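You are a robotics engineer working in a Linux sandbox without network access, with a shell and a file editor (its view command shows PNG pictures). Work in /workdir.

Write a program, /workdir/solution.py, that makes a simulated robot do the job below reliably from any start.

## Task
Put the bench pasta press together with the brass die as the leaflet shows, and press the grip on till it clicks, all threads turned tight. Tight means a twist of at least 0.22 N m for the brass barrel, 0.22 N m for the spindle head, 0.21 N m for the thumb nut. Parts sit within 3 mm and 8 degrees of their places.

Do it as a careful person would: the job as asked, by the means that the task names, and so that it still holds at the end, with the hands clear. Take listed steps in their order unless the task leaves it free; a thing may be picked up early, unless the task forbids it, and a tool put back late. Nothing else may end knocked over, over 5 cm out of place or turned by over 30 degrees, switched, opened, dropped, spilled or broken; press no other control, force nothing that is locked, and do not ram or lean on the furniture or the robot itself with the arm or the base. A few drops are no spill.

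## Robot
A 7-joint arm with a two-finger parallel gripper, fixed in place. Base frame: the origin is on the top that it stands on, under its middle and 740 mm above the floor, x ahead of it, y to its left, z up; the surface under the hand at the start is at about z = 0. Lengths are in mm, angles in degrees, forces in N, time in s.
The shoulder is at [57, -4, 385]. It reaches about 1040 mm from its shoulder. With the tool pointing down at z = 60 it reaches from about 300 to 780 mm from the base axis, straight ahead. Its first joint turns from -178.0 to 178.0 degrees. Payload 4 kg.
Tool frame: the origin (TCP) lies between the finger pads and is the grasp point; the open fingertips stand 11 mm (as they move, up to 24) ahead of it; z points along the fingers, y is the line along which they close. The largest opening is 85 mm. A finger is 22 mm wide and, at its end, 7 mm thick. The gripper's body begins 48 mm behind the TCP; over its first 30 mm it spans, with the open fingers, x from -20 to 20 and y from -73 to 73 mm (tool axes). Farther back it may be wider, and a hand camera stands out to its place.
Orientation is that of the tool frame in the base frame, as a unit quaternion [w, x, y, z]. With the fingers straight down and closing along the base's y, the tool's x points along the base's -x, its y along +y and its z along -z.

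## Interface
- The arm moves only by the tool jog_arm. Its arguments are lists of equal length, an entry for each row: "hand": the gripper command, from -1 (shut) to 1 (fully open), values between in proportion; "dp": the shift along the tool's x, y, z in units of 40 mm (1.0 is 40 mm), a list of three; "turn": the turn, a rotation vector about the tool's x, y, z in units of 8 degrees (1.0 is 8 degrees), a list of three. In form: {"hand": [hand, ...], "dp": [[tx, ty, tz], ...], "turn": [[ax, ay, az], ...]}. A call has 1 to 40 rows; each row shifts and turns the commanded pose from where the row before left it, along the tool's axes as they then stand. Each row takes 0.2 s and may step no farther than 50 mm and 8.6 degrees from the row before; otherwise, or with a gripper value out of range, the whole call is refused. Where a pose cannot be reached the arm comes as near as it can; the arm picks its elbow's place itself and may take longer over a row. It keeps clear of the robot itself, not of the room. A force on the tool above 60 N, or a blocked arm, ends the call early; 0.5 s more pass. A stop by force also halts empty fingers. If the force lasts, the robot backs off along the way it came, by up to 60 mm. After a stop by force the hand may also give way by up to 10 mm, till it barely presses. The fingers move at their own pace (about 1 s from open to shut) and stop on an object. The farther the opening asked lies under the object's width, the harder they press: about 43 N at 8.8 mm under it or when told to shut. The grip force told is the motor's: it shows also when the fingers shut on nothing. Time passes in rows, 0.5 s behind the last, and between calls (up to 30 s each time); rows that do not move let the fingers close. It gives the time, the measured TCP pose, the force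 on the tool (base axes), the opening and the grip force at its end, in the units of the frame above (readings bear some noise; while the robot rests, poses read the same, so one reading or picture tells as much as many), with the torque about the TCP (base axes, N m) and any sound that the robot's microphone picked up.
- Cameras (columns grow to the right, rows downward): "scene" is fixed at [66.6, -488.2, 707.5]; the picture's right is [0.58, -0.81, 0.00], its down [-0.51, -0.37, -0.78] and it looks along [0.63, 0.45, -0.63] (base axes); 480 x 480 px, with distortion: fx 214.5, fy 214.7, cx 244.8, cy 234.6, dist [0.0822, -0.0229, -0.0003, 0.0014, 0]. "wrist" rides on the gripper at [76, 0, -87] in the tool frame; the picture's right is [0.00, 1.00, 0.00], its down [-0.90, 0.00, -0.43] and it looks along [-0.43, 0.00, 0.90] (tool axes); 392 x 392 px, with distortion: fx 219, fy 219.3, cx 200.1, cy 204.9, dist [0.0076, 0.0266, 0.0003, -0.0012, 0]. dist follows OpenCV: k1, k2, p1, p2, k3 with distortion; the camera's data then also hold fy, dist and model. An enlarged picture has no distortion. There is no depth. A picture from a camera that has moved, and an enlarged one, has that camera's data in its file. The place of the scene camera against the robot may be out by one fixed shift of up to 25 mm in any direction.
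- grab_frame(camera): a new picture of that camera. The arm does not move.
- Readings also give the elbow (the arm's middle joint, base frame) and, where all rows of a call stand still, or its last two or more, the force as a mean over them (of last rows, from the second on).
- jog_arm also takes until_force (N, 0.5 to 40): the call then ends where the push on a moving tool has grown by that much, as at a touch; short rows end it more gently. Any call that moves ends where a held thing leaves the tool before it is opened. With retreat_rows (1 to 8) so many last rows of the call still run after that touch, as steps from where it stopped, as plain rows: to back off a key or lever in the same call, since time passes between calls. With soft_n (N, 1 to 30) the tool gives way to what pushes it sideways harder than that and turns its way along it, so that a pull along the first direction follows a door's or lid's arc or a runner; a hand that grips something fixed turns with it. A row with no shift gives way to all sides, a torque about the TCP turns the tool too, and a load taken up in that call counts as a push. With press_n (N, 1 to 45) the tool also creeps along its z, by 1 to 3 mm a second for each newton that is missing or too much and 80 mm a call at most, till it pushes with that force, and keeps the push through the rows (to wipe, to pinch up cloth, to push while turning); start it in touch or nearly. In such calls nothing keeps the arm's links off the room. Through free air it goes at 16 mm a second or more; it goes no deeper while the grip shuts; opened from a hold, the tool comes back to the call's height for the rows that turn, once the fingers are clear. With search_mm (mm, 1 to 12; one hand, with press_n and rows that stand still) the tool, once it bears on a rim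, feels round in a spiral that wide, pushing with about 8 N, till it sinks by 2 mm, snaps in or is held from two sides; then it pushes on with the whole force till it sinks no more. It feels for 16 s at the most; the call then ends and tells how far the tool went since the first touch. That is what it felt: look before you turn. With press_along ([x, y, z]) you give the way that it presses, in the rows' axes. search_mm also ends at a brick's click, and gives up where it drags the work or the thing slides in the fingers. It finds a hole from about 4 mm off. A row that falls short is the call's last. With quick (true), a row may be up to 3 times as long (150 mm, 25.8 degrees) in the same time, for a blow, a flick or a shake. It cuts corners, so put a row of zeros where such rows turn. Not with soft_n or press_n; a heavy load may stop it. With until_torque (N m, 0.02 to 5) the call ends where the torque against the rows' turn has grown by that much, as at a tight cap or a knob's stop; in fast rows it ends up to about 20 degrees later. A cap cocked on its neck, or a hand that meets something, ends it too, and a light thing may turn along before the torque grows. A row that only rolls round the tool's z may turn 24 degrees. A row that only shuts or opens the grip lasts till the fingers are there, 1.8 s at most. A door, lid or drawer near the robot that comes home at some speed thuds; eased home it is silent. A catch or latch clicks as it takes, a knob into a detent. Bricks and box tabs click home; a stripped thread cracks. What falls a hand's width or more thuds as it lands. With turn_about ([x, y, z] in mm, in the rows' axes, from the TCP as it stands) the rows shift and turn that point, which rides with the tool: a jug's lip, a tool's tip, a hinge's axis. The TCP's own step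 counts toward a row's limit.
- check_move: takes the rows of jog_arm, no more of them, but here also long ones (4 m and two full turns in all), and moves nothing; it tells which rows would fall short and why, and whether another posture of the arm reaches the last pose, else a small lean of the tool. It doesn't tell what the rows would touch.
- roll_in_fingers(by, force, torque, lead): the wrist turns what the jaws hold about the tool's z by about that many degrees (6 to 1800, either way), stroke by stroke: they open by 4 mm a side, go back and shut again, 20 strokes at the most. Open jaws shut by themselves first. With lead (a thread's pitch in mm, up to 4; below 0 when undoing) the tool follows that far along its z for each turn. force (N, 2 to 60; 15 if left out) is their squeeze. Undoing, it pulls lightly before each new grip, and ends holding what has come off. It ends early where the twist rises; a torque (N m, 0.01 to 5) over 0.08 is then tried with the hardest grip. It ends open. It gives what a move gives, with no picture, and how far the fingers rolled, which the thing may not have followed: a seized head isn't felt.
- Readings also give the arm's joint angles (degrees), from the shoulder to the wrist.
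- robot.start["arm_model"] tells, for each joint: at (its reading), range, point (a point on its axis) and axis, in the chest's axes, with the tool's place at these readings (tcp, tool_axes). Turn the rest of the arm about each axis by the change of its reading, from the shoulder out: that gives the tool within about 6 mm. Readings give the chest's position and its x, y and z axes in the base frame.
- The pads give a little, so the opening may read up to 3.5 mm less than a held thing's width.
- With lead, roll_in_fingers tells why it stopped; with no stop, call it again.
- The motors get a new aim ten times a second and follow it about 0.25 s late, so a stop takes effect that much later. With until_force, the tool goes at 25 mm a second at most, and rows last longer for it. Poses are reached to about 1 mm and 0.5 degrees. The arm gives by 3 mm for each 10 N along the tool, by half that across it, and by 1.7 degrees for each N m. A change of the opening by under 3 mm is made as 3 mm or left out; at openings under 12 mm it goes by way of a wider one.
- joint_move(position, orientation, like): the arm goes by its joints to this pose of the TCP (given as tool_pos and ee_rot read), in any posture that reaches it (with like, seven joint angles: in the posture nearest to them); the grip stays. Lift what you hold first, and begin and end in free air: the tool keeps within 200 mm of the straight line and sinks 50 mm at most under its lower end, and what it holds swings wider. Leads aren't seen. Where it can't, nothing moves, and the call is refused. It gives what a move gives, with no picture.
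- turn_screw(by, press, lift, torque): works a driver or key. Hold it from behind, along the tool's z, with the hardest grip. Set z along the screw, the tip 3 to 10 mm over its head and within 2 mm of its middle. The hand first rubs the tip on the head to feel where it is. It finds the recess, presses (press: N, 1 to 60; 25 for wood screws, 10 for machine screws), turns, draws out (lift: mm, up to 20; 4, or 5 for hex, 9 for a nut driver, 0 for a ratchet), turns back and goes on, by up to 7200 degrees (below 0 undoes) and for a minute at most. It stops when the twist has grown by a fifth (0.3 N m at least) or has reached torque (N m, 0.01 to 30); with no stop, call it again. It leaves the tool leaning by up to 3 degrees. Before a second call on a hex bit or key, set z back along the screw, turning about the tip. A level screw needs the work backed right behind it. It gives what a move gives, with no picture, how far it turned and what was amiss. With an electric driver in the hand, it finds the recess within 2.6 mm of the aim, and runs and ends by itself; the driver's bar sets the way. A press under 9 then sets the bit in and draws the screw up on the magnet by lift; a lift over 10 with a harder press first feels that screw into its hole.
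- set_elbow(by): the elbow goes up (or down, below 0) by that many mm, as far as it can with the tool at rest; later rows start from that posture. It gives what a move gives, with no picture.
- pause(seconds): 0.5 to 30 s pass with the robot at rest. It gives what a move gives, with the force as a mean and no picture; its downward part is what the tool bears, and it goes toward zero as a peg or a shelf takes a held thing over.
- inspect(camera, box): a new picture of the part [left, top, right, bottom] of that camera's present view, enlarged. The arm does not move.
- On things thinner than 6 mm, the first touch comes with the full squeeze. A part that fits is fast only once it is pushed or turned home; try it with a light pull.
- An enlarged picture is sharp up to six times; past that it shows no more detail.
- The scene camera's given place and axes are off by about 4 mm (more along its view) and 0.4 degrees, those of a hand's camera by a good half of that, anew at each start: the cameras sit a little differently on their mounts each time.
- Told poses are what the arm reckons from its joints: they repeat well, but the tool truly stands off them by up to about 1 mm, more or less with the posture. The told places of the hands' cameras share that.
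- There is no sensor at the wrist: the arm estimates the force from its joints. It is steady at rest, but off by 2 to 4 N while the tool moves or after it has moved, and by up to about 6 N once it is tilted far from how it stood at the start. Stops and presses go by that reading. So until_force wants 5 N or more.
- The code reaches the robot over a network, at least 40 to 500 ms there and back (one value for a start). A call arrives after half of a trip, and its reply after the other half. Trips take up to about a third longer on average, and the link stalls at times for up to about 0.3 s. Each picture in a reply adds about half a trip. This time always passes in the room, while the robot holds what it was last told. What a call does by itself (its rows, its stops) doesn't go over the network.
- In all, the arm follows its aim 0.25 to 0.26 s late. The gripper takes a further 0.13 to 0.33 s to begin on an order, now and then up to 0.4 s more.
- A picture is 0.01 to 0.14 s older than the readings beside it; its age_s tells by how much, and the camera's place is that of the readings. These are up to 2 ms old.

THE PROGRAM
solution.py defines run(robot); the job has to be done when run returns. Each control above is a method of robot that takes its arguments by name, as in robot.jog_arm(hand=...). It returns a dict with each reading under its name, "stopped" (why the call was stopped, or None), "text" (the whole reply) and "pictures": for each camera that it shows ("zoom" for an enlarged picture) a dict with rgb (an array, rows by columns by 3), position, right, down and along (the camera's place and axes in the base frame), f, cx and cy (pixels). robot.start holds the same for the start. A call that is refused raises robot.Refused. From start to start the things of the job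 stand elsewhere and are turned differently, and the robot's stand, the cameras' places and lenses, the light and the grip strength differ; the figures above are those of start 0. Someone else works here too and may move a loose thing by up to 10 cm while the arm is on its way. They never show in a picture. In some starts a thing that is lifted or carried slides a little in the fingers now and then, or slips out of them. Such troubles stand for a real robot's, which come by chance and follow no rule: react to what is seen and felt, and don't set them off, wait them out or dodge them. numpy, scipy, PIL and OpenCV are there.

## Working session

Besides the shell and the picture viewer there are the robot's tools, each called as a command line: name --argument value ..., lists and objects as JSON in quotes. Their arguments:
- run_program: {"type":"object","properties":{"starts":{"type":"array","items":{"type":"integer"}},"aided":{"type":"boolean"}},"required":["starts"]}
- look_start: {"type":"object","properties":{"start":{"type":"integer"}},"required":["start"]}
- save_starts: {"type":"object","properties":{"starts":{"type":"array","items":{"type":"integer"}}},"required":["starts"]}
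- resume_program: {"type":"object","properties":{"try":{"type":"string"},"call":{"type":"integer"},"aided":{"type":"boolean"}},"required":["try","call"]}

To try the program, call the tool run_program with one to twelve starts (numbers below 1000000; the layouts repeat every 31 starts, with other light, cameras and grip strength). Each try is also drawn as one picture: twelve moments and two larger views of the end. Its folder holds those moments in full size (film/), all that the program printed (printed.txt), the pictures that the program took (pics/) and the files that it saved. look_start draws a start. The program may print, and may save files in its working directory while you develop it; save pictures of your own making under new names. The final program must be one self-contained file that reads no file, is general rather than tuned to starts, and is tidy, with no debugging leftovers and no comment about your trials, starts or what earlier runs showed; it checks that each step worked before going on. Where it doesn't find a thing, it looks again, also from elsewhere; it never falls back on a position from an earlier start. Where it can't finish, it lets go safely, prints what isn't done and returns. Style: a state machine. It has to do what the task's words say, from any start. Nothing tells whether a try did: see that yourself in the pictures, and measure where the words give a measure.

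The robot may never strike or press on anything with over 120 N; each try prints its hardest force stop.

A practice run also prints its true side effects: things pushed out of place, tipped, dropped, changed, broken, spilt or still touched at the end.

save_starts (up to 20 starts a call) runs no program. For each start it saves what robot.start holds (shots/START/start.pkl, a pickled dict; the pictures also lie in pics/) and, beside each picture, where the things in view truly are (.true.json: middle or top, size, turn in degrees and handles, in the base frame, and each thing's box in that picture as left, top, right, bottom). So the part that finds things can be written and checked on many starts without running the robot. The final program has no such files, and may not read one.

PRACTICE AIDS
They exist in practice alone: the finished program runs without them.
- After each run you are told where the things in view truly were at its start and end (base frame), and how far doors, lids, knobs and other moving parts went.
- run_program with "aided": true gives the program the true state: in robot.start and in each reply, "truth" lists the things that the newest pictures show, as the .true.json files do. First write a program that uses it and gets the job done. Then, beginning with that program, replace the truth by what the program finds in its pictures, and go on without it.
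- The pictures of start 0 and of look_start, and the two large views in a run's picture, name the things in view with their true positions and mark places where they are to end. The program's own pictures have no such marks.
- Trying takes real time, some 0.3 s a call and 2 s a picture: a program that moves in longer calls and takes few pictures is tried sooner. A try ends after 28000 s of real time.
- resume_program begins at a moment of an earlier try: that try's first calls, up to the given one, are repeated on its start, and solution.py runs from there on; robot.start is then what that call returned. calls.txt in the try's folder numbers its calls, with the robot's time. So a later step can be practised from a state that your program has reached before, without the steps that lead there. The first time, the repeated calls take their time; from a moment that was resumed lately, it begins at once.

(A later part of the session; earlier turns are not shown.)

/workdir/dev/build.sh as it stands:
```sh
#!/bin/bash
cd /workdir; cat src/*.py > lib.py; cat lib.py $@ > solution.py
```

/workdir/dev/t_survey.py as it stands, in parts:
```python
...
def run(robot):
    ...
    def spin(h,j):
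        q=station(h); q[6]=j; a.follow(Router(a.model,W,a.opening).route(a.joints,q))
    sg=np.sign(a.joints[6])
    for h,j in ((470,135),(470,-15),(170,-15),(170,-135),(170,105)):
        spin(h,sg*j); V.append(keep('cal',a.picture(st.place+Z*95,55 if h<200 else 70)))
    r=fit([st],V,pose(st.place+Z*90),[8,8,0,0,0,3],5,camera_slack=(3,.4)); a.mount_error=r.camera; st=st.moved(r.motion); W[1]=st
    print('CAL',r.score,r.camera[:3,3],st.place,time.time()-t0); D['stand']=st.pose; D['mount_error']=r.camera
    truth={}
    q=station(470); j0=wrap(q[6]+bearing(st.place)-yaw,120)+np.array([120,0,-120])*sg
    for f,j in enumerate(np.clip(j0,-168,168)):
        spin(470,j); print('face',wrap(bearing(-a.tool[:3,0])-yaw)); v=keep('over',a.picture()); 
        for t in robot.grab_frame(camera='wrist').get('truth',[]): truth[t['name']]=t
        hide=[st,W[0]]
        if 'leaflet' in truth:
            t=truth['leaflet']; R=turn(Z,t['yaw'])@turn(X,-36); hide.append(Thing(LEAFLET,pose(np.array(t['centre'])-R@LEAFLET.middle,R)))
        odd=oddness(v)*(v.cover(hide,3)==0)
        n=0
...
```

run_program --starts '[1,2,3,4,5,6,8,9,10,11,15,26]' --aided true

```text
start 1: the program crashed; ended at 0 s after 2 calls; force stops 0; side effects: none; picture: runs/015_start1/film.png
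truly, at the start (base frame, mm): brass die middle [282.0, 270.0, 9.0], turned -134.0 degrees; piston middle [148.0, 403.0, 21.0], turned -80.0 degrees; crank arm middle [541.0, 183.0, 14.0], turned -12.0 degrees; brass barrel middle [354.0, 92.0, 33.0], turned -157.0 degrees; spindle head middle [495.0, 321.0, 19.0], turned 27.0 degrees; thumb nut middle [641.0, 144.0, 10.0], turned -93.0 degrees; wooden grip middle [750.0, 199.0, 13.0], turned 145.0 degrees; leaflet middle [370.0, 574.0, 133.0], turned -4.0 degrees; blue die middle [120.0, 210.0, 9.0], turned 0.0 degrees
truly, at the end (base frame, mm): brass die middle [282.0, 270.0, 9.0], turned -134.0 degrees; piston middle [148.0, 403.0, 21.0], turned -80.0 degrees; crank arm middle [541.0, 183.0, 14.0], turned -12.0 degrees; brass barrel middle [354.0, 92.0, 33.0], turned -157.0 degrees; spindle head middle [495.0, 321.0, 19.0], turned 27.0 degrees; thumb nut middle [641.0, 144.0, 10.0], turned -93.0 degrees; wooden grip middle [750.0, 199.0, 13.0], turned 145.0 degrees; leaflet middle [370.0, 574.0, 133.0], turned -4.0 degrees; blue die middle [120.0, 210.0, 9.0], turned 0.0 degrees
stand 0.974742591381073 0.8013916660039795 [382.32 300.99   0.  ]
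Traceback (most recent call last):
  File "solution.py", line 1127, in run
    spin(h,sg*j); V.append(keep('cal',a.picture(st.place+Z*95,55 if h<200 else 70)))
    ~~~~^^^^^^^^
  File "solution.py", line 1124, in spin
    q=station(h); q[6]=j; a.follow(Router(a.model,W,a.opening).route(a.joints,q))
  File "solution.py", line 1122, in station
    q,_=a.model.postures(pose(st.place+Z*h,axes_from(-Z,-st.place)),(0,)); return q[np.argmin(a.model.strain(q))]
                                                                                    ~~~~~~~~~^^^^^^^^^^^^^^^^^^^
ValueError: attempt to get argmin of an empty sequence

start 2: the program crashed; ended at 0 s after 2 calls; force stops 0; side effects: none; picture: runs/015_start2/film.png
truly, at the start (base frame, mm): brass die middle [250.0, 256.0, 9.0], turned 158.0 degrees; piston middle [87.0, 347.0, 21.0], turned 13.0 degrees; crank arm middle [643.0, 146.0, 26.0], turned 145.0 degrees; brass barrel middle [510.0, 308.0, 33.0], turned 147.0 degrees; spindle head middle [477.0, 105.0, 19.0], turned -86.0 degrees; thumb nut middle [674.0, 281.0, 10.0], turned 123.0 degrees; wooden grip middle [613.0, 420.0, 13.0], turned 147.0 degrees; leaflet middle [336.0, 533.0, 133.0], turned 7.0 degrees; blue die middle [120.0, 160.0, 9.0], turned 0.0 degrees; crank rest middle [633.0, 166.0, 6.0], turned -31.0 degrees
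truly, at the end (base frame, mm): brass die middle [250.0, 256.0, 9.0], turned 158.0 degrees; piston middle [87.0, 347.0, 21.0], turned 13.0 degrees; crank arm middle [643.0, 146.0, 26.0], turned 145.0 degrees; brass barrel middle [510.0, 308.0, 33.0], turned 147.0 degrees; spindle head middle [477.0, 105.0, 19.0], turned -86.0 degrees; thumb nut middle [674.0, 281.0, 10.0], turned 123.0 degrees; wooden grip middle [613.0, 420.0, 13.0], turned 147.0 degrees; leaflet middle [336.0, 533.0, 133.0], turned 7.0 degrees; blue die middle [120.0, 160.0, 9.0], turned 0.0 degrees; crank rest middle [633.0, 166.0, 6.0], turned -31.0 degrees
stand 0.926557719707489 0.7194711488262339 [390.17 252.65   0.  ]
Traceback (most recent call last):
  File "solution.py", line 1127, in run
    spin(h,sg*j); V.append(keep('cal',a.picture(st.place+Z*95,55 if h<200 else 70)))
    ~~~~^^^^^^^^
  File "solution.py", line 1124, in spin
    q=station(h); q[6]=j; a.follow(Router(a.model,W,a.opening).route(a.joints,q))
  File "solution.py", line 1122, in station
    q,_=a.model.postures(pose(st.place+Z*h,axes_from(-Z,-st.place)),(0,)); return q[np.argmin(a.model.strain(q))]
                                                                                    ~~~~~~~~~^^^^^^^^^^^^^^^^^^^
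ValueError: attempt to get argmin of an empty sequence

start 3: the program crashed; ended at 1 s after 2 calls; force stops 0; side effects: none; picture: runs/015_start3/film.png
truly, at the start (base frame, mm): brass die middle [287.0, 303.0, 9.0], turned -22.0 degrees; piston middle [120.0, 325.0, 21.0], turned -11.0 degrees; crank arm middle [759.0, 103.0, 14.0], turned -63.0 degrees; brass barrel middle [470.0, 208.0, 33.0], turned 127.0 degrees; spindle head middle [555.0, 392.0, 19.0], turned 122.0 degrees; thumb nut middle [609.0, 319.0, 10.0], turned -60.0 degrees; wooden grip middle [681.0, 292.0, 13.0], turned -46.0 degrees; leaflet middle [356.0, 560.0, 133.0], turned 2.0 degrees; crank rest middle [642.0, 165.0, 6.0], turned 0.0 degrees; blue die middle [170.0, 160.0, 9.0], turned 0.0 degrees
truly, at the end (base frame, mm): brass die middle [287.0, 303.0, 9.0], turned -22.0 degrees; piston middle [120.0, 325.0, 21.0], turned -11.0 degrees; crank arm middle [759.0, 103.0, 14.0], turned -63.0 degrees; brass barrel middle [470.0, 208.0, 33.0], turned 127.0 degrees; spindle head middle [555.0, 392.0, 19.0], turned 122.0 degrees; thumb nut middle [609.0, 319.0, 10.0], turned -60.0 degrees; wooden grip middle [681.0, 292.0, 13.0], turned -46.0 degrees; leaflet middle [356.0, 560.0, 133.0], turned 2.0 degrees; crank rest middle [642.0, 165.0, 6.0], turned 0.0 degrees; blue die middle [170.0, 160.0, 9.0], turned 0.0 degrees
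stand 0.892123818397522 0.8469927591497985 [441.87 250.34   0.  ]
Traceback (most recent call last):
  File "solution.py", line 1127, in run
    spin(h,sg*j); V.append(keep('cal',a.picture(st.place+Z*95,55 if h<200 else 70)))
    ~~~~^^^^^^^^
  File "solution.py", line 1124, in spin
    q=station(h); q[6]=j; a.follow(Router(a.model,W,a.opening).route(a.joints,q))
  File "solution.py", line 1122, in station
    q,_=a.model.postures(pose(st.place+Z*h,axes_from(-Z,-st.place)),(0,)); return q[np.argmin(a.model.strain(q))]
                                                                                    ~~~~~~~~~^^^^^^^^^^^^^^^^^^^
ValueError: attempt to get argmin of an empty sequence

start 4: the program crashed; ended at 0 s after 2 calls; force stops 0; side effects: none; picture: runs/015_start4/film.png
truly, at the start (base frame, mm): brass die middle [471.0, -283.0, 9.0], turned -79.0 degrees; piston middle [319.0, 273.0, 21.0], turned 58.0 degrees; crank arm middle [574.0, 52.0, 14.0], turned 140.0 degrees; brass barrel middle [253.0, 171.0, 33.0], turned 142.0 degrees; spindle head middle [633.0, -144.0, 19.0], turned -44.0 degrees; thumb nut middle [375.0, -47.0, 10.0], turned 77.0 degrees; wooden grip middle [684.0, -227.0, 13.0], turned -139.0 degrees; leaflet middle [669.0, 191.0, 133.0], turned -42.0 degrees; crank rest middle [571.0, -266.0, 6.0], turned -45.0 degrees; blue die middle [233.0, 64.0, 9.0], turned -45.0 degrees
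truly, at the end (base frame, mm): brass die middle [471.0, -283.0, 9.0], turned -79.0 degrees; piston middle [319.0, 273.0, 21.0], turned 58.0 degrees; crank arm middle [574.0, 52.0, 14.0], turned 140.0 degrees; brass barrel middle [253.0, 171.0, 33.0], turned 142.0 degrees; spindle head middle [633.0, -144.0, 19.0], turned -44.0 degrees; thumb nut middle [375.0, -47.0, 10.0], turned 77.0 degrees; wooden grip middle [684.0, -227.0, 13.0], turned -139.0 degrees; leaflet middle [669.0, 191.0, 133.0], turned -42.0 degrees; crank rest middle [571.0, -266.0, 6.0], turned -45.0 degrees; blue die middle [233.0, 64.0, 9.0], turned -45.0 degrees
stand 0.9009824991226196 0.763917261789131 [491.3  -64.79   0.  ]
Traceback (most recent call last):
  File "solution.py", line 1127, in run
    spin(h,sg*j); V.append(keep('cal',a.picture(st.place+Z*95,55 if h<200 else 70)))
    ~~~~^^^^^^^^
  File "solution.py", line 1124, in spin
    q=station(h); q[6]=j; a.follow(Router(a.model,W,a.opening).route(a.joints,q))
  File "solution.py", line 1122, in station
    q,_=a.model.postures(pose(st.place+Z*h,axes_from(-Z,-st.place)),(0,)); return q[np.argmin(a.model.strain(q))]
                                                                                    ~~~~~~~~~^^^^^^^^^^^^^^^^^^^
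ValueError: attempt to get argmin of an empty sequence

start 5: the program crashed; ended at 1 s after 2 calls; force stops 0; side effects: none; picture: runs/015_start5/film.png
truly, at the start (base frame, mm): brass die middle [167.0, 306.0, 9.0], turned -32.0 degrees; piston middle [339.0, 240.0, 21.0], turned 122.0 degrees; crank arm middle [602.0, 118.0, 14.0], turned 36.0 degrees; brass barrel middle [79.0, 508.0, 33.0], turned -111.0 degrees; spindle head middle [789.0, 307.0, 19.0], turned -1.0 degrees; thumb nut middle [457.0, 260.0, 10.0], turned 121.0 degrees; wooden grip middle [533.0, 338.0, 13.0], turned 85.0 degrees; leaflet middle [477.0, 583.0, 133.0], turned -5.0 degrees; blue die middle [120.0, 210.0, 9.0], turned 0.0 degrees
truly, at the end (base frame, mm): brass die middle [167.0, 306.0, 9.0], turned -32.0 degrees; piston middle [339.0, 240.0, 21.0], turned 122.0 degrees; crank arm middle [602.0, 118.0, 14.0], turned 36.0 degrees; brass barrel middle [79.0, 508.0, 33.0], turned -111.0 degrees; spindle head middle [789.0, 307.0, 19.0], turned -1.0 degrees; thumb nut middle [457.0, 260.0, 10.0], turned 121.0 degrees; wooden grip middle [533.0, 338.0, 13.0], turned 85.0 degrees; leaflet middle [477.0, 583.0, 133.0], turned -5.0 degrees; blue die middle [120.0, 210.0, 9.0], turned 0.0 degrees
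stand 0.9296910762786865 0.7800819563852689 [387.29 297.87   0.  ]
Traceback (most recent call last):
  File "solution.py", line 1127, in run
    spin(h,sg*j); V.append(keep('cal',a.picture(st.place+Z*95,55 if h<200 else 70)))
    ~~~~^^^^^^^^
  File "solution.py", line 1124, in spin
    q=station(h); q[6]=j; a.follow(Router(a.model,W,a.opening).route(a.joints,q))
  File "solution.py", line 1122, in station
    q,_=a.model.postures(pose(st.place+Z*h,axes_from(-Z,-st.place)),(0,)); return q[np.argmin(a.model.strain(q))]
                                                                                    ~~~~~~~~~^^^^^^^^^^^^^^^^^^^
ValueError: attempt to get argmin of an empty sequence

start 6: the program crashed; ended at 0 s after 2 calls; force stops 0; side effects: none; picture: runs/015_start6/film.png
truly, at the start (base frame, mm): brass die middle [2.0, 450.0, 9.0], turned -167.0 degrees; piston middle [145.0, 318.0, 21.0], turned -116.0 degrees; crank arm middle [649.0, 218.0, 14.0], turned -106.0 degrees; brass barrel middle [228.0, 281.0, 33.0], turned -90.0 degrees; spindle head middle [738.0, 168.0, 19.0], turned -129.0 degrees; thumb nut middle [749.0, 401.0, 10.0], turned 82.0 degrees; wooden grip middle [459.0, 354.0, 13.0], turned -62.0 degrees; leaflet middle [390.0, 599.0, 133.0], turned 4.0 degrees; blue die middle [70.0, 210.0, 9.0], turned 0.0 degrees
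truly, at the end (base frame, mm): brass die middle [2.0, 450.0, 9.0], turned -167.0 degrees; piston middle [145.0, 318.0, 21.0], turned -116.0 degrees; crank arm middle [649.0, 218.0, 14.0], turned -106.0 degrees; brass barrel middle [228.0, 281.0, 33.0], turned -90.0 degrees; spindle head middle [738.0, 168.0, 19.0], turned -129.0 degrees; thumb nut middle [749.0, 401.0, 10.0], turned 82.0 degrees; wooden grip middle [459.0, 354.0, 13.0], turned -62.0 degrees; leaflet middle [390.0, 599.0, 133.0], turned 4.0 degrees; blue die middle [70.0, 210.0, 9.0], turned 0.0 degrees
stand 0.9422257542610168 0.7608632071557749 [341.58 301.92   0.  ]
Traceback (most recent call last):
  File "solution.py", line 1127, in run
    spin(h,sg*j); V.append(keep('cal',a.picture(st.place+Z*95,55 if h<200 else 70)))
    ~~~~^^^^^^^^
  File "solution.py", line 1124, in spin
    q=station(h); q[6]=j; a.follow(Router(a.model,W,a.opening).route(a.joints,q))
  File "solution.py", line 1122, in station
    q,_=a.model.postures(pose(st.place+Z*h,axes_from(-Z,-st.place)),(0,)); return q[np.argmin(a.model.strain(q))]
                                                                                    ~~~~~~~~~^^^^^^^^^^^^^^^^^^^
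ValueError: attempt to get argmin of an empty sequence

start 8: the program crashed; ended at 1 s after 2 calls; force stops 0; side effects: none; picture: runs/015_start8/film.png
truly, at the start (base frame, mm): brass die middle [177.0, 427.0, 9.0], turned 11.0 degrees; piston middle [222.0, 321.0, 21.0], turned 41.0 degrees; crank arm middle [535.0, 444.0, 14.0], turned 149.0 degrees; brass barrel middle [372.0, 227.0, 33.0], turned -12.0 degrees; spindle head middle [763.0, 221.0, 19.0], turned -36.0 degrees; thumb nut middle [518.0, 287.0, 10.0], turned 113.0 degrees; wooden grip middle [524.0, 49.0, 13.0], turned -96.0 degrees; crank rest middle [592.0, 215.0, 6.0], turned 0.0 degrees
truly, at the end (base frame, mm): brass die middle [177.0, 427.0, 9.0], turned 11.0 degrees; piston middle [222.0, 321.0, 21.0], turned 41.0 degrees; crank arm middle [535.0, 444.0, 14.0], turned 149.0 degrees; brass barrel middle [372.0, 227.0, 33.0], turned -12.0 degrees; spindle head middle [763.0, 221.0, 19.0], turned -36.0 degrees; thumb nut middle [518.0, 287.0, 10.0], turned 113.0 degrees; wooden grip middle [524.0, 49.0, 13.0], turned -96.0 degrees; crank rest middle [592.0, 215.0, 6.0], turned 0.0 degrees
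stand 1.0085383653640747 0.8220495883635358 [390.97 296.89   0.  ]
Traceback (most recent call last):
  File "solution.py", line 1127, in run
    spin(h,sg*j); V.append(keep('cal',a.picture(st.place+Z*95,55 if h<200 else 70)))
    ~~~~^^^^^^^^
  File "solution.py", line 1124, in spin
    q=station(h); q[6]=j; a.follow(Router(a.model,W,a.opening).route(a.joints,q))
  File "solution.py", line 1122, in station
    q,_=a.model.postures(pose(st.place+Z*h,axes_from(-Z,-st.place)),(0,)); return q[np.argmin(a.model.strain(q))]
                                                                                    ~~~~~~~~~^^^^^^^^^^^^^^^^^^^
ValueError: attempt to get argmin of an empty sequence

start 9: the program crashed; ended at 1 s after 2 calls; force stops 0; side effects: none; picture: runs/015_start9/film.png
truly, at the start (base frame, mm): brass die middle [254.0, 367.0, 9.0], turned 159.0 degrees; piston middle [244.0, 197.0, 21.0], turned -134.0 degrees; crank arm middle [647.0, 315.0, 23.0], turned 172.0 degrees; brass barrel middle [358.0, 39.0, 33.0], turned 120.0 degrees; spindle head middle [487.0, 254.0, 19.0], turned -174.0 degrees; thumb nut middle [350.0, 258.0, 10.0], turned 49.0 degrees; wooden grip middle [753.0, 279.0, 13.0], turned 140.0 degrees; leaflet middle [489.0, 555.0, 133.0], turned -11.0 degrees; crank rest middle [603.0, 299.0, 6.0], turned -38.0 degrees
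truly, at the end (base frame, mm): brass die middle [254.0, 367.0, 9.0], turned 159.0 degrees; piston middle [244.0, 197.0, 21.0], turned -134.0 degrees; crank arm middle [647.0, 315.0, 23.0], turned 172.0 degrees; brass barrel middle [358.0, 39.0, 33.0], turned 120.0 degrees; spindle head middle [487.0, 254.0, 19.0], turned -174.0 degrees; thumb nut middle [350.0, 258.0, 10.0], turned 49.0 degrees; wooden grip middle [753.0, 279.0, 13.0], turned 140.0 degrees; leaflet middle [489.0, 555.0, 133.0], turned -11.0 degrees; crank rest middle [603.0, 299.0, 6.0], turned -38.0 degrees
stand 0.9640504121780396 0.8550688841231254 [389.   297.99   0.  ]
Traceback (most recent call last):
  File "solution.py", line 1127, in run
    spin(h,sg*j); V.append(keep('cal',a.picture(st.place+Z*95,55 if h<200 else 70)))
    ~~~~^^^^^^^^
  File "solution.py", line 1124, in spin
    q=station(h); q[6]=j; a.follow(Router(a.model,W,a.opening).route(a.joints,q))
  File "solution.py", line 1122, in station
    q,_=a.model.postures(pose(st.place+Z*h,axes_from(-Z,-st.place)),(0,)); return q[np.argmin(a.model.strain(q))]
                                                                                    ~~~~~~~~~^^^^^^^^^^^^^^^^^^^
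ValueError: attempt to get argmin of an empty sequence

start 10: the program crashed; ended at 1 s after 2 calls; force stops 0; side effects: none; picture: runs/015_start10/film.png
truly, at the start (base frame, mm): brass die middle [38.0, 371.0, 9.0], turned -16.0 degrees; piston middle [383.0, 233.0, 21.0], turned -15.0 degrees; crank arm middle [727.0, 143.0, 14.0], turned -77.0 degrees; brass barrel middle [162.0, 311.0, 33.0], turned 25.0 degrees; spindle head middle [473.0, 252.0, 19.0], turned -118.0 degrees; thumb nut middle [620.0, 159.0, 10.0], turned -179.0 degrees; wooden grip middle [524.0, 389.0, 13.0], turned 98.0 degrees; crank rest middle [592.0, 215.0, 6.0], turned 0.0 degrees
truly, at the end (base frame, mm): brass die middle [38.0, 371.0, 9.0], turned -16.0 degrees; piston middle [383.0, 233.0, 21.0], turned -15.0 degrees; crank arm middle [727.0, 143.0, 14.0], turned -77.0 degrees; brass barrel middle [162.0, 311.0, 33.0], turned 25.0 degrees; spindle head middle [473.0, 252.0, 19.0], turned -118.0 degrees; thumb nut middle [620.0, 159.0, 10.0], turned -179.0 degrees; wooden grip middle [524.0, 389.0, 13.0], turned 98.0 degrees; crank rest middle [592.0, 215.0, 6.0], turned 0.0 degrees
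stand 0.8760436773300171 0.6961378453082552 [386.02 304.24   0.  ]
Traceback (most recent call last):
  File "solution.py", line 1127, in run
    spin(h,sg*j); V.append(keep('cal',a.picture(st.place+Z*95,55 if h<200 else 70)))
    ~~~~^^^^^^^^
  File "solution.py", line 1124, in spin
    q=station(h); q[6]=j; a.follow(Router(a.model,W,a.opening).route(a.joints,q))
  File "solution.py", line 1122, in station
    q,_=a.model.postures(pose(st.place+Z*h,axes_from(-Z,-st.place)),(0,)); return q[np.argmin(a.model.strain(q))]
                                                                                    ~~~~~~~~~^^^^^^^^^^^^^^^^^^^
ValueError: attempt to get argmin of an empty sequence

start 11: the program ran to its end; ended at 61 s after 53 calls; force stops 0; side effects: none; picture: runs/015_start11/film.png
truly, at the start (base frame, mm): brass die middle [296.0, -185.0, 9.0], turned 104.0 degrees; piston middle [386.0, -187.0, 21.0], turned 160.0 degrees; crank arm middle [70.0, -409.0, 14.0], turned -26.0 degrees; brass barrel middle [280.0, -79.0, 33.0], turned -10.0 degrees; spindle head middle [136.0, -284.0, 19.0], turned -70.0 degrees; thumb nut middle [219.0, -425.0, 10.0], turned 127.0 degrees; wooden grip middle [318.0, -540.0, 13.0], turned -98.0 degrees; leaflet middle [550.0, -341.0, 133.0], turned -89.0 degrees
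truly, at the end (base frame, mm): brass die middle [296.0, -185.0, 9.0], turned 104.0 degrees; piston middle [386.0, -187.0, 21.0], turned 160.0 degrees; crank arm middle [70.0, -409.0, 14.0], turned -26.0 degrees; brass barrel middle [280.0, -79.0, 33.0], turned -10.0 degrees; spindle head middle [136.0, -284.0, 19.0], turned -70.0 degrees; thumb nut middle [219.0, -425.0, 10.0], turned 127.0 degrees; wooden grip middle [318.0, -540.0, 13.0], turned -98.0 degrees
stand 0.8737176656723022 0.713470132795914 [ 252.83 -337.91    0.  ]
CAL 0.6894027368223777 [ 0.09  0.78 -2.11] [ 249.14 -339.62   -0.  ] 54.60356688499451
face 12.52083613425836
face 132.09401896875772
face -107.7676399090018
time 95.41834092140198

start 15: the program crashed; ended at 0 s after 1 calls; force stops 0; side effects: none; picture: runs/015_start15/film.png
truly, at the start (base frame, mm): brass die middle [304.0, 312.0, 9.0], turned -45.0 degrees; piston middle [18.0, 436.0, 21.0], turned -11.0 degrees; crank arm middle [333.0, 185.0, 14.0], turned -172.0 degrees; brass barrel middle [171.0, 398.0, 33.0], turned 144.0 degrees; spindle head middle [536.0, 290.0, 19.0], turned -59.0 degrees; thumb nut middle [610.0, 129.0, 10.0], turned 171.0 degrees; wooden grip middle [702.0, 331.0, 13.0], turned -154.0 degrees; crank rest middle [592.0, 215.0, 6.0], turned 0.0 degrees
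truly, at the end (base frame, mm): brass die middle [304.0, 312.0, 9.0], turned -45.0 degrees; piston middle [18.0, 436.0, 21.0], turned -11.0 degrees; crank arm middle [333.0, 185.0, 14.0], turned -172.0 degrees; brass barrel middle [171.0, 398.0, 33.0], turned 144.0 degrees; spindle head middle [536.0, 290.0, 19.0], turned -59.0 degrees; thumb nut middle [610.0, 129.0, 10.0], turned 171.0 degrees; wooden grip middle [702.0, 331.0, 13.0], turned -154.0 degrees; crank rest middle [592.0, 215.0, 6.0], turned 0.0 degrees
Traceback (most recent call last):
  File "solution.py", line 1114, in run
    p=a.tool[:3,3]; q,_=a.model.postures(pose([p[0],p[1],450],axes_from(-Z,-p)),(0,)); q=q[np.argmin(a.model.strain(q))]
                                                                                           ~~~~~~~~~^^^^^^^^^^^^^^^^^^^
ValueError: attempt to get argmin of an empty sequence

start 26: the program crashed; ended at 0 s after 2 calls; force stops 0; side effects: none; picture: runs/015_start26/film.png
truly, at the start (base frame, mm): brass die middle [382.0, 140.0, 9.0], turned -9.0 degrees; piston middle [195.0, 358.0, 21.0], turned -57.0 degrees; crank arm middle [670.0, 94.0, 14.0], turned 179.0 degrees; brass barrel middle [230.0, 174.0, 33.0], turned -33.0 degrees; spindle head middle [732.0, 290.0, 19.0], turned 10.0 degrees; thumb nut middle [571.0, 271.0, 10.0], turned -22.0 degrees; wooden grip middle [486.0, 292.0, 13.0], turned -99.0 degrees; crank rest middle [542.0, 165.0, 6.0], turned 0.0 degrees
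truly, at the end (base frame, mm): brass die middle [382.0, 140.0, 9.0], turned -9.0 degrees; piston middle [195.0, 358.0, 21.0], turned -57.0 degrees; crank arm middle [670.0, 94.0, 14.0], turned 179.0 degrees; brass barrel middle [230.0, 174.0, 33.0], turned -33.0 degrees; spindle head middle [732.0, 290.0, 19.0], turned 10.0 degrees; thumb nut middle [571.0, 271.0, 10.0], turned -22.0 degrees; wooden grip middle [486.0, 292.0, 13.0], turned -99.0 degrees; crank rest middle [542.0, 165.0, 6.0], turned 0.0 degrees
stand 0.5436840653419495 0.0 [344.82 249.96   0.  ]
Traceback (most recent call last):
  File "solution.py", line 1114, in run
    p=a.tool[:3,3]; q,_=a.model.postures(pose([p[0],p[1],450],axes_from(-Z,-p)),(0,)); q=q[np.argmin(a.model.strain(q))]
                                                                                           ~~~~~~~~~^^^^^^^^^^^^^^^^^^^
ValueError: attempt to get argmin of an empty sequence
```

```bash
cd /workdir; cut -c1-200 runs/015_start15/log.txt
```

```text
cut: runs/015_start15/log.txt: No such file or directory
```

```bash
cd /workdir
sed -i 's/axes_from(-Z,-p))/axes_from(-Z,p))/; s/axes_from(-Z,-st.place))/axes_from(-Z,st.place))/; s/wrap(q\[6\]+bearing(st.place)-yaw,120)/wrap(q[6]+bearing(st.place)+180-yaw,120)/' dev/t_survey.py; dev/build.sh dev/t_survey.py
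```

```text
(no output)
```

run_program --starts '[15]' --aided true

```text
start 15: the program ran to its end; ended at 91 s after 60 calls; force stops 0; side effects: none; picture: runs/016_start15/film.png
truly, at the start (base frame, mm): brass die middle [304.0, 312.0, 9.0], turned -45.0 degrees; piston middle [18.0, 436.0, 21.0], turned -11.0 degrees; crank arm middle [333.0, 185.0, 14.0], turned -172.0 degrees; brass barrel middle [171.0, 398.0, 33.0], turned 144.0 degrees; spindle head middle [536.0, 290.0, 19.0], turned -59.0 degrees; thumb nut middle [610.0, 129.0, 10.0], turned 171.0 degrees; wooden grip middle [702.0, 331.0, 13.0], turned -154.0 degrees; crank rest middle [592.0, 215.0, 6.0], turned 0.0 degrees
truly, at the end (base frame, mm): brass die middle [304.0, 312.0, 9.0], turned -45.0 degrees; piston middle [18.0, 436.0, 21.0], turned -11.0 degrees; crank arm middle [333.0, 185.0, 14.0], turned -172.0 degrees; brass barrel middle [171.0, 398.0, 33.0], turned 144.0 degrees; spindle head middle [536.0, 290.0, 19.0], turned -59.0 degrees; thumb nut middle [610.0, 129.0, 10.0], turned 171.0 degrees; wooden grip middle [702.0, 331.0, 13.0], turned -154.0 degrees
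stand 0.557982861995697 0.8461444848388695 [392.96 294.93  -0.  ]
stand 0.7365394234657288 0.832238763320373 [390.79 298.16   0.  ]
CAL 0.6574876522325507 [ 0.19  0.11 -2.6 ] [390.26 300.68  -0.  ] 76.57250881195068
face 12.823239947356967
face 132.97492338178142
face -106.81662972530009
time 117.65078592300415
```

run_program --starts '[1,2,3,4,5,6,8,9,10,19,20,26]' --aided true

```text
start 1: the program ran to its end; ended at 56 s after 53 calls; force stops 0; side effects: none; picture: runs/017_start1/film.png
truly, at the start (base frame, mm): brass die middle [282.0, 270.0, 9.0], turned -134.0 degrees; piston middle [148.0, 403.0, 21.0], turned -80.0 degrees; crank arm middle [541.0, 183.0, 14.0], turned -12.0 degrees; brass barrel middle [354.0, 92.0, 33.0], turned -157.0 degrees; spindle head middle [495.0, 321.0, 19.0], turned 27.0 degrees; thumb nut middle [641.0, 144.0, 10.0], turned -93.0 degrees; wooden grip middle [750.0, 199.0, 13.0], turned 145.0 degrees; leaflet middle [370.0, 574.0, 133.0], turned -4.0 degrees; blue die middle [120.0, 210.0, 9.0], turned 0.0 degrees
truly, at the end (base frame, mm): brass die middle [282.0, 270.0, 9.0], turned -134.0 degrees; piston middle [148.0, 403.0, 21.0], turned -80.0 degrees; crank arm middle [541.0, 183.0, 14.0], turned -12.0 degrees; brass barrel middle [354.0, 92.0, 33.0], turned -157.0 degrees; spindle head middle [495.0, 321.0, 19.0], turned 27.0 degrees; thumb nut middle [641.0, 144.0, 10.0], turned -93.0 degrees; wooden grip middle [750.0, 199.0, 13.0], turned 145.0 degrees
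stand 0.9749913811683655 0.8034873603255607 [382.32 300.99   0.  ]
CAL 0.6701797087241721 [-0.91  2.12  2.08] [389.25 299.62  -0.  ] 50.47991728782654
face -105.01872112784424
face 135.1757846871837
face 15.155827608810625
time 96.05568957328796

start 2: the program ran to its end; ended at 56 s after 52 calls; force stops 0; side effects: none; picture: runs/017_start2/film.png
truly, at the start (base frame, mm): brass die middle [250.0, 256.0, 9.0], turned 158.0 degrees; piston middle [87.0, 347.0, 21.0], turned 13.0 degrees; crank arm middle [643.0, 146.0, 26.0], turned 145.0 degrees; brass barrel middle [510.0, 308.0, 33.0], turned 147.0 degrees; spindle head middle [477.0, 105.0, 19.0], turned -86.0 degrees; thumb nut middle [674.0, 281.0, 10.0], turned 123.0 degrees; wooden grip middle [613.0, 420.0, 13.0], turned 147.0 degrees; leaflet middle [336.0, 533.0, 133.0], turned 7.0 degrees; blue die middle [120.0, 160.0, 9.0], turned 0.0 degrees; crank rest middle [633.0, 166.0, 6.0], turned -31.0 degrees
truly, at the end (base frame, mm): brass die middle [250.0, 256.0, 9.0], turned 158.0 degrees; piston middle [87.0, 347.0, 21.0], turned 13.0 degrees; crank arm middle [643.0, 146.0, 26.0], turned 145.0 degrees; brass barrel middle [510.0, 308.0, 33.0], turned 147.0 degrees; spindle head middle [477.0, 105.0, 19.0], turned -86.0 degrees; thumb nut middle [674.0, 281.0, 10.0], turned 123.0 degrees; wooden grip middle [613.0, 420.0, 13.0], turned 147.0 degrees
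stand 0.9271949529647827 0.7184476604294391 [390.17 252.65   0.  ]
CAL 0.629862882169185 [-0.51 -1.52  3.28] [389.69 250.46   0.  ] 52.50602412223816
face -115.52989247934056
face 124.70627902580674
face 4.484241858408467
time 98.8835072517395

start 3: the program ran to its end; ended at 65 s after 53 calls; force stops 0; side effects: none; picture: runs/017_start3/film.png
truly, at the start (base frame, mm): brass die middle [287.0, 303.0, 9.0], turned -22.0 degrees; piston middle [120.0, 325.0, 21.0], turned -11.0 degrees; crank arm middle [759.0, 103.0, 14.0], turned -63.0 degrees; brass barrel middle [470.0, 208.0, 33.0], turned 127.0 degrees; spindle head middle [555.0, 392.0, 19.0], turned 122.0 degrees; thumb nut middle [609.0, 319.0, 10.0], turned -60.0 degrees; wooden grip middle [681.0, 292.0, 13.0], turned -46.0 degrees; leaflet middle [356.0, 560.0, 133.0], turned 2.0 degrees; crank rest middle [642.0, 165.0, 6.0], turned 0.0 degrees; blue die middle [170.0, 160.0, 9.0], turned 0.0 degrees
truly, at the end (base frame, mm): brass die middle [287.0, 303.0, 9.0], turned -22.0 degrees; piston middle [120.0, 325.0, 21.0], turned -11.0 degrees; crank arm middle [759.0, 103.0, 14.0], turned -63.0 degrees; brass barrel middle [470.0, 208.0, 33.0], turned 127.0 degrees; spindle head middle [555.0, 392.0, 19.0], turned 122.0 degrees; thumb nut middle [609.0, 319.0, 10.0], turned -60.0 degrees; wooden grip middle [681.0, 292.0, 13.0], turned -46.0 degrees
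stand 0.8927841782569885 0.8487791683154879 [441.87 250.34   0.  ]
CAL 0.7653076178262507 [ 1.58  0.71 -0.66] [439.58 250.05  -0.  ] 48.50208640098572
face -120.38404758021215
face 120.15397585674305
face 0.1952492328935307
time 103.33145427703857

start 4: the program ran to its end; ended at 58 s after 51 calls; force stops 0; side effects: none; picture: runs/017_start4/film.png
truly, at the start (base frame, mm): brass die middle [471.0, -283.0, 9.0], turned -79.0 degrees; piston middle [319.0, 273.0, 21.0], turned 58.0 degrees; crank arm middle [574.0, 52.0, 14.0], turned 140.0 degrees; brass barrel middle [253.0, 171.0, 33.0], turned 142.0 degrees; spindle head middle [633.0, -144.0, 19.0], turned -44.0 degrees; thumb nut middle [375.0, -47.0, 10.0], turned 77.0 degrees; wooden grip middle [684.0, -227.0, 13.0], turned -139.0 degrees; leaflet middle [669.0, 191.0, 133.0], turned -42.0 degrees; crank rest middle [571.0, -266.0, 6.0], turned -45.0 degrees; blue die middle [233.0, 64.0, 9.0], turned -45.0 degrees
truly, at the end (base frame, mm): brass die middle [471.0, -283.0, 9.0], turned -79.0 degrees; piston middle [319.0, 273.0, 21.0], turned 58.0 degrees; crank arm middle [574.0, 52.0, 14.0], turned 140.0 degrees; brass barrel middle [253.0, 171.0, 33.0], turned 142.0 degrees; spindle head middle [633.0, -144.0, 19.0], turned -44.0 degrees; thumb nut middle [375.0, -47.0, 10.0], turned 77.0 degrees; wooden grip middle [684.0, -227.0, 13.0], turned -139.0 degrees
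stand 0.8990772366523743 0.7664507365261399 [491.3  -64.79   0.  ]
CAL 0.6463684118430021 [ 0.07 -1.25  0.48] [487.5  -62.82  -0.  ] 53.37007021903992
face -105.2916210713381
face 135.0380077853598
face 14.810332219688547
time 100.17844343185425

start 5: the program ran to its end; ended at 68 s after 51 calls; force stops 0; side effects: none; picture: runs/017_start5/film.png
truly, at the start (base frame, mm): brass die middle [167.0, 306.0, 9.0], turned -32.0 degrees; piston middle [339.0, 240.0, 21.0], turned 122.0 degrees; crank arm middle [602.0, 118.0, 14.0], turned 36.0 degrees; brass barrel middle [79.0, 508.0, 33.0], turned -111.0 degrees; spindle head middle [789.0, 307.0, 19.0], turned -1.0 degrees; thumb nut middle [457.0, 260.0, 10.0], turned 121.0 degrees; wooden grip middle [533.0, 338.0, 13.0], turned 85.0 degrees; leaflet middle [477.0, 583.0, 133.0], turned -5.0 degrees; blue die middle [120.0, 210.0, 9.0], turned 0.0 degrees
truly, at the end (base frame, mm): brass die middle [167.0, 306.0, 9.0], turned -32.0 degrees; piston middle [339.0, 240.0, 21.0], turned 122.0 degrees; crank arm middle [602.0, 118.0, 14.0], turned 36.0 degrees; brass barrel middle [79.0, 508.0, 33.0], turned -111.0 degrees; spindle head middle [789.0, 307.0, 19.0], turned -1.0 degrees; thumb nut middle [457.0, 260.0, 10.0], turned 121.0 degrees; wooden grip middle [533.0, 338.0, 13.0], turned 85.0 degrees
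stand 0.930462121963501 0.7800028389366156 [387.29 297.87  -0.  ]
CAL 0.6554415051435288 [ 0.49  0.88 -0.85] [390.04 300.68  -0.  ] 50.838740825653076
face -105.03380892789569
face 135.31059825279465
face 15.301916984574405
time 111.5483386516571

start 6: the program ran to its end; ended at 55 s after 52 calls; force stops 0; side effects: none; picture: runs/017_start6/film.png
truly, at the start (base frame, mm): brass die middle [2.0, 450.0, 9.0], turned -167.0 degrees; piston middle [145.0, 318.0, 21.0], turned -116.0 degrees; crank arm middle [649.0, 218.0, 14.0], turned -106.0 degrees; brass barrel middle [228.0, 281.0, 33.0], turned -90.0 degrees; spindle head middle [738.0, 168.0, 19.0], turned -129.0 degrees; thumb nut middle [749.0, 401.0, 10.0], turned 82.0 degrees; wooden grip middle [459.0, 354.0, 13.0], turned -62.0 degrees; leaflet middle [390.0, 599.0, 133.0], turned 4.0 degrees; blue die middle [70.0, 210.0, 9.0], turned 0.0 degrees
truly, at the end (base frame, mm): brass die middle [2.0, 450.0, 9.0], turned -167.0 degrees; piston middle [145.0, 318.0, 21.0], turned -116.0 degrees; crank arm middle [649.0, 218.0, 14.0], turned -106.0 degrees; brass barrel middle [228.0, 281.0, 33.0], turned -90.0 degrees; spindle head middle [738.0, 168.0, 19.0], turned -129.0 degrees; thumb nut middle [749.0, 401.0, 10.0], turned 82.0 degrees; wooden grip middle [459.0, 354.0, 13.0], turned -62.0 degrees
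stand 0.9422257542610168 0.7608632071557749 [341.58 301.92   0.  ]
CAL 0.6518301799293408 [-2.91  0.44 -2.06] [339.94 299.66  -0.  ] 49.852683305740356
face -96.98342880384698
face 143.35942885273357
face 22.969138535002145
time 92.24960231781006

start 8: the program ran to its end; ended at 64 s after 53 calls; force stops 0; side effects: none; picture: runs/017_start8/film.png
truly, at the start (base frame, mm): brass die middle [177.0, 427.0, 9.0], turned 11.0 degrees; piston middle [222.0, 321.0, 21.0], turned 41.0 degrees; crank arm middle [535.0, 444.0, 14.0], turned 149.0 degrees; brass barrel middle [372.0, 227.0, 33.0], turned -12.0 degrees; spindle head middle [763.0, 221.0, 19.0], turned -36.0 degrees; thumb nut middle [518.0, 287.0, 10.0], turned 113.0 degrees; wooden grip middle [524.0, 49.0, 13.0], turned -96.0 degrees; crank rest middle [592.0, 215.0, 6.0], turned 0.0 degrees
truly, at the end (base frame, mm): brass die middle [177.0, 427.0, 9.0], turned 11.0 degrees; piston middle [222.0, 321.0, 21.0], turned 41.0 degrees; crank arm middle [535.0, 444.0, 14.0], turned 149.0 degrees; brass barrel middle [372.0, 227.0, 33.0], turned -12.0 degrees; spindle head middle [763.0, 221.0, 19.0], turned -36.0 degrees; thumb nut middle [518.0, 287.0, 10.0], turned 113.0 degrees; wooden grip middle [524.0, 49.0, 13.0], turned -96.0 degrees
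stand 1.0082050561904907 0.8255165658248506 [390.97 296.89   0.  ]
CAL 0.7013375102368962 [ 2.26 -0.07 -2.88] [389.9  300.21  -0.  ] 51.840686559677124
face -104.80682212631152
face 135.66463226068765
face 15.721215509100261
time 108.14063787460327

start 9: the program ran to its end; ended at 76 s after 53 calls; force stops 0; side effects: none; picture: runs/017_start9/film.png
truly, at the start (base frame, mm): brass die middle [254.0, 367.0, 9.0], turned 159.0 degrees; piston middle [244.0, 197.0, 21.0], turned -134.0 degrees; crank arm middle [647.0, 315.0, 23.0], turned 172.0 degrees; brass barrel middle [358.0, 39.0, 33.0], turned 120.0 degrees; spindle head middle [487.0, 254.0, 19.0], turned -174.0 degrees; thumb nut middle [350.0, 258.0, 10.0], turned 49.0 degrees; wooden grip middle [753.0, 279.0, 13.0], turned 140.0 degrees; leaflet middle [489.0, 555.0, 133.0], turned -11.0 degrees; crank rest middle [603.0, 299.0, 6.0], turned -38.0 degrees
truly, at the end (base frame, mm): brass die middle [254.0, 367.0, 9.0], turned 159.0 degrees; piston middle [244.0, 197.0, 21.0], turned -134.0 degrees; crank arm middle [647.0, 315.0, 23.0], turned 172.0 degrees; brass barrel middle [358.0, 39.0, 33.0], turned 120.0 degrees; spindle head middle [487.0, 254.0, 19.0], turned -174.0 degrees; thumb nut middle [350.0, 258.0, 10.0], turned 49.0 degrees; wooden grip middle [753.0, 279.0, 13.0], turned 140.0 degrees
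stand 0.9642074108123779 0.8535081909422207 [389.   297.99   0.  ]
CAL 0.5832551409417044 [ 0.14 -0.07 -1.11] [389.42 299.    -0.  ] 53.959012269973755
face -104.91840040931216
face 135.42568099985
face 15.577299252892658
time 121.05999541282654

start 10: the program ran to its end; ended at 63 s after 53 calls; force stops 0; side effects: none; picture: runs/017_start10/film.png
truly, at the start (base frame, mm): brass die middle [38.0, 371.0, 9.0], turned -16.0 degrees; piston middle [383.0, 233.0, 21.0], turned -15.0 degrees; crank arm middle [727.0, 143.0, 14.0], turned -77.0 degrees; brass barrel middle [162.0, 311.0, 33.0], turned 25.0 degrees; spindle head middle [473.0, 252.0, 19.0], turned -118.0 degrees; thumb nut middle [620.0, 159.0, 10.0], turned -179.0 degrees; wooden grip middle [524.0, 389.0, 13.0], turned 98.0 degrees; crank rest middle [592.0, 215.0, 6.0], turned 0.0 degrees
truly, at the end (base frame, mm): brass die middle [38.0, 371.0, 9.0], turned -16.0 degrees; piston middle [383.0, 233.0, 21.0], turned -15.0 degrees; crank arm middle [727.0, 143.0, 14.0], turned -77.0 degrees; brass barrel middle [162.0, 311.0, 33.0], turned 25.0 degrees; spindle head middle [473.0, 252.0, 19.0], turned -118.0 degrees; thumb nut middle [620.0, 159.0, 10.0], turned -179.0 degrees; wooden grip middle [524.0, 389.0, 13.0], turned 98.0 degrees
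stand 0.8362165689468384 0.6962680958924627 [389.59 299.41   0.  ]
CAL 0.6689534632534384 [-0.67 -1.38  4.42] [389.28 299.3   -0.  ] 53.256794452667236
face -105.41393941434822
face 134.90210640985106
face 14.988097598138893
time 108.06180191040039

start 19: the program ran to its end; ended at 67 s after 53 calls; force stops 0; side effects: none; picture: runs/017_start19/film.png
truly, at the start (base frame, mm): brass die middle [108.0, 317.0, 9.0], turned -95.0 degrees; piston middle [344.0, 159.0, 21.0], turned 115.0 degrees; crank arm middle [619.0, 274.0, 14.0], turned -90.0 degrees; brass barrel middle [222.0, 265.0, 33.0], turned 16.0 degrees; spindle head middle [556.0, 343.0, 19.0], turned 77.0 degrees; thumb nut middle [487.0, 239.0, 10.0], turned -166.0 degrees; wooden grip middle [494.0, 163.0, 13.0], turned 150.0 degrees; leaflet middle [346.0, 548.0, 133.0], turned -5.0 degrees; crank rest middle [592.0, 165.0, 6.0], turned 0.0 degrees
truly, at the end (base frame, mm): brass die middle [108.0, 317.0, 9.0], turned -95.0 degrees; piston middle [344.0, 159.0, 21.0], turned 115.0 degrees; crank arm middle [619.0, 274.0, 14.0], turned -90.0 degrees; brass barrel middle [222.0, 265.0, 33.0], turned 16.0 degrees; spindle head middle [556.0, 343.0, 19.0], turned 77.0 degrees; thumb nut middle [487.0, 239.0, 10.0], turned -166.0 degrees; wooden grip middle [494.0, 163.0, 13.0], turned 150.0 degrees
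stand 0.8677924871444702 0.8453363494303189 [395.25 251.29   0.  ]
CAL 0.712739696144242 [ 1.28 -0.37 -2.17] [390.81 249.61  -0.  ] 55.16679310798645
face -113.36474697317966
face 126.50741487690033
face 6.7605666496629055
time 115.2891263961792

start 20: the program ran to its end; ended at 77 s after 53 calls; force stops 0; side effects: none; picture: runs/017_start20/film.png
truly, at the start (base frame, mm): brass die middle [385.0, -47.0, 9.0], turned -157.0 degrees; piston middle [320.0, 234.0, 21.0], turned 6.0 degrees; crank arm middle [528.0, 2.0, 14.0], turned 111.0 degrees; brass barrel middle [120.0, 293.0, 33.0], turned 145.0 degrees; spindle head middle [665.0, -75.0, 19.0], turned -105.0 degrees; thumb nut middle [534.0, -102.0, 10.0], turned -50.0 degrees; wooden grip middle [622.0, -315.0, 13.0], turned 17.0 degrees; leaflet middle [550.0, 225.0, 133.0], turned -45.0 degrees; crank rest middle [429.0, -196.0, 6.0], turned -45.0 degrees
truly, at the end (base frame, mm): brass die middle [385.0, -47.0, 9.0], turned -157.0 degrees; piston middle [320.0, 234.0, 21.0], turned 6.0 degrees; crank arm middle [528.0, 2.0, 14.0], turned 111.0 degrees; brass barrel middle [120.0, 293.0, 33.0], turned 145.0 degrees; spindle head middle [665.0, -75.0, 19.0], turned -105.0 degrees; thumb nut middle [534.0, -102.0, 10.0], turned -50.0 degrees; wooden grip middle [622.0, -315.0, 13.0], turned 17.0 degrees
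stand 0.9045016169548035 0.8239995223369085 [349.79   8.46   0.  ]
CAL 0.7390880287642012 [-1.62 -1.67  1.97] [347.26   6.54  -0.  ] 60.3673038482666
face -88.52096964246701
face 151.56479218996793
face 31.582295138599648
time 130.4839117527008

start 26: the program ran to its end; ended at 73 s after 57 calls; force stops 0; side effects: none; picture: runs/017_start26/film.png
truly, at the start (base frame, mm): brass die middle [382.0, 140.0, 9.0], turned -9.0 degrees; piston middle [195.0, 358.0, 21.0], turned -57.0 degrees; crank arm middle [670.0, 94.0, 14.0], turned 179.0 degrees; brass barrel middle [230.0, 174.0, 33.0], turned -33.0 degrees; spindle head middle [732.0, 290.0, 19.0], turned 10.0 degrees; thumb nut middle [571.0, 271.0, 10.0], turned -22.0 degrees; wooden grip middle [486.0, 292.0, 13.0], turned -99.0 degrees; crank rest middle [542.0, 165.0, 6.0], turned 0.0 degrees
truly, at the end (base frame, mm): brass die middle [382.0, 140.0, 9.0], turned -9.0 degrees; piston middle [195.0, 358.0, 21.0], turned -57.0 degrees; crank arm middle [670.0, 94.0, 14.0], turned 179.0 degrees; brass barrel middle [230.0, 174.0, 33.0], turned -33.0 degrees; spindle head middle [732.0, 290.0, 19.0], turned 10.0 degrees; thumb nut middle [571.0, 271.0, 10.0], turned -22.0 degrees; wooden grip middle [486.0, 292.0, 13.0], turned -99.0 degrees
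stand 0.5436863899230957 0.0 [344.82 249.96   0.  ]
stand 0.869070291519165 0.6593618449368343 [342.36 258.58   0.  ]
CAL 0.6265073949369361 [ 4.36  0.64 -1.44] [339.42 249.57   0.  ] 73.57627201080322
face 13.55900103384974
face 133.03270932287376
face -106.69793592525446
time 121.58326768875122
```

```bash
cd /workdir; mkdir -p data/survey; for d in runs/01[4-7]_*; do [ -f $d/survey.pkl ] && cp $d/survey.pkl data/survey/${d##*start}.pkl; done; ls data/survey; grep -c REFUSED runs/017*/log.txt | tr '\n' ' '; cut -c1-150 runs/016_start15/log.txt
```

```text
0.pkl
1.pkl
10.pkl
11.pkl
15.pkl
18.pkl
19.pkl
2.pkl
20.pkl
26.pkl
3.pkl
4.pkl
5.pkl
6.pkl
7.pkl
8.pkl
9.pkl
runs/017_start1/log.txt:0 runs/017_start10/log.txt:0 runs/017_start19/log.txt:0 runs/017_start2/log.txt:0 runs/017_start20/log.txt:0 runs/017_start26/log.txt:0 runs/017_start3/log.txt:0 runs/017_start4/log.txt:0 runs/017_start5/log.txt:0 runs/017_start6/log.txt:0 runs/017_start8/log.txt:0 runs/017_start9/log.txt:0 >> joint_move {} 0 12.9 [538.7, -71.8, 450.0] [0.4, 0.5, -0.7] [-0.32, 0.09, 0.17] 85.1 0.1 [-10, 24, -2, 68, 0, 88, 90] {} []
>> joint_move {} 0 20.0 [539.1, -71.4, 449.9] [0.2, 0.0, -1.7] [-0.16, 0.04, 0.04] 85.1 0.1 [-7, 24, 3, 68, -1, 88, -29] {} []
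>> joint_move {} 0 27.6 [538.7, -71.5, 449.9] [-1.3, -0.2, -0.3] [0.09, -0.2, -0.04] 85.1 0.0 [-7, 24, 2, 68, -1, 88, -149] {} []
>> joint_move {} 0 31.4 [389.7, 298.5, 469.6] [0.5, 0.3, -1.7] [0.01, 0.06, 0.16] 85.1 0.0 [42, 18, 0, 73, 0, 89, -136] {} []
>> joint_move {} 0 40.0 [390.1, 297.8, 469.7] [-0.1, 0.0, -0.7] [-0.26, 0.13, 0.15] 85.1 0.1 [40, 18, -3, 73, 1, 89, 14] {} []
>> joint_move {} 0 43.6 [390.0, 298.1, 169.6] [-0.1, -0.1, -1.8] [0.01, -0.01, 0.12] 85.1 0.0 [41, 36, -2, 105, 2, 39, 13] {} []
>> joint_move {} 0 50.6 [389.7, 298.1, 169.8] [-1.1, -0.9, -1.3] [-0.05, -0.27, -0.07] 85.1 0.1 [40, 36, -4, 105, 4, 39, 132] {} []
>> joint_move {} 0 63.6 [389.9, 297.7, 169.8] [0.3, 0.5, -0.4] [-0.15, 0.05, -0.01] 85.1 0.1 [43, 36, 1, 105, -2, 38, -103] {} []
>> joint_move {} 0 67.9 [390.4, 301.1, 470.4] [0.0, -0.1, -0.9] [-0.12, 0.04, 0.13] 85.1 0.2 [44, 18, 3, 72, -1, 89, -118] {} []
>> joint_move {} 0 78.4 [390.5, 300.9, 469.6] [-0.5, 0.0, -0.5] [-0.18, -0.1, 0.1] 85.1 0.0 [41, 18, -1, 72, 0, 89, 2] {} []
>> joint_move {} 0 87.9 [390.4, 300.7, 469.5] [0.1, 0.2, -0.3] [-0.02, -0.07, 0.25] 85.1 0.1 [42, 18, 0, 73, 0, 89, 122] {} []
```

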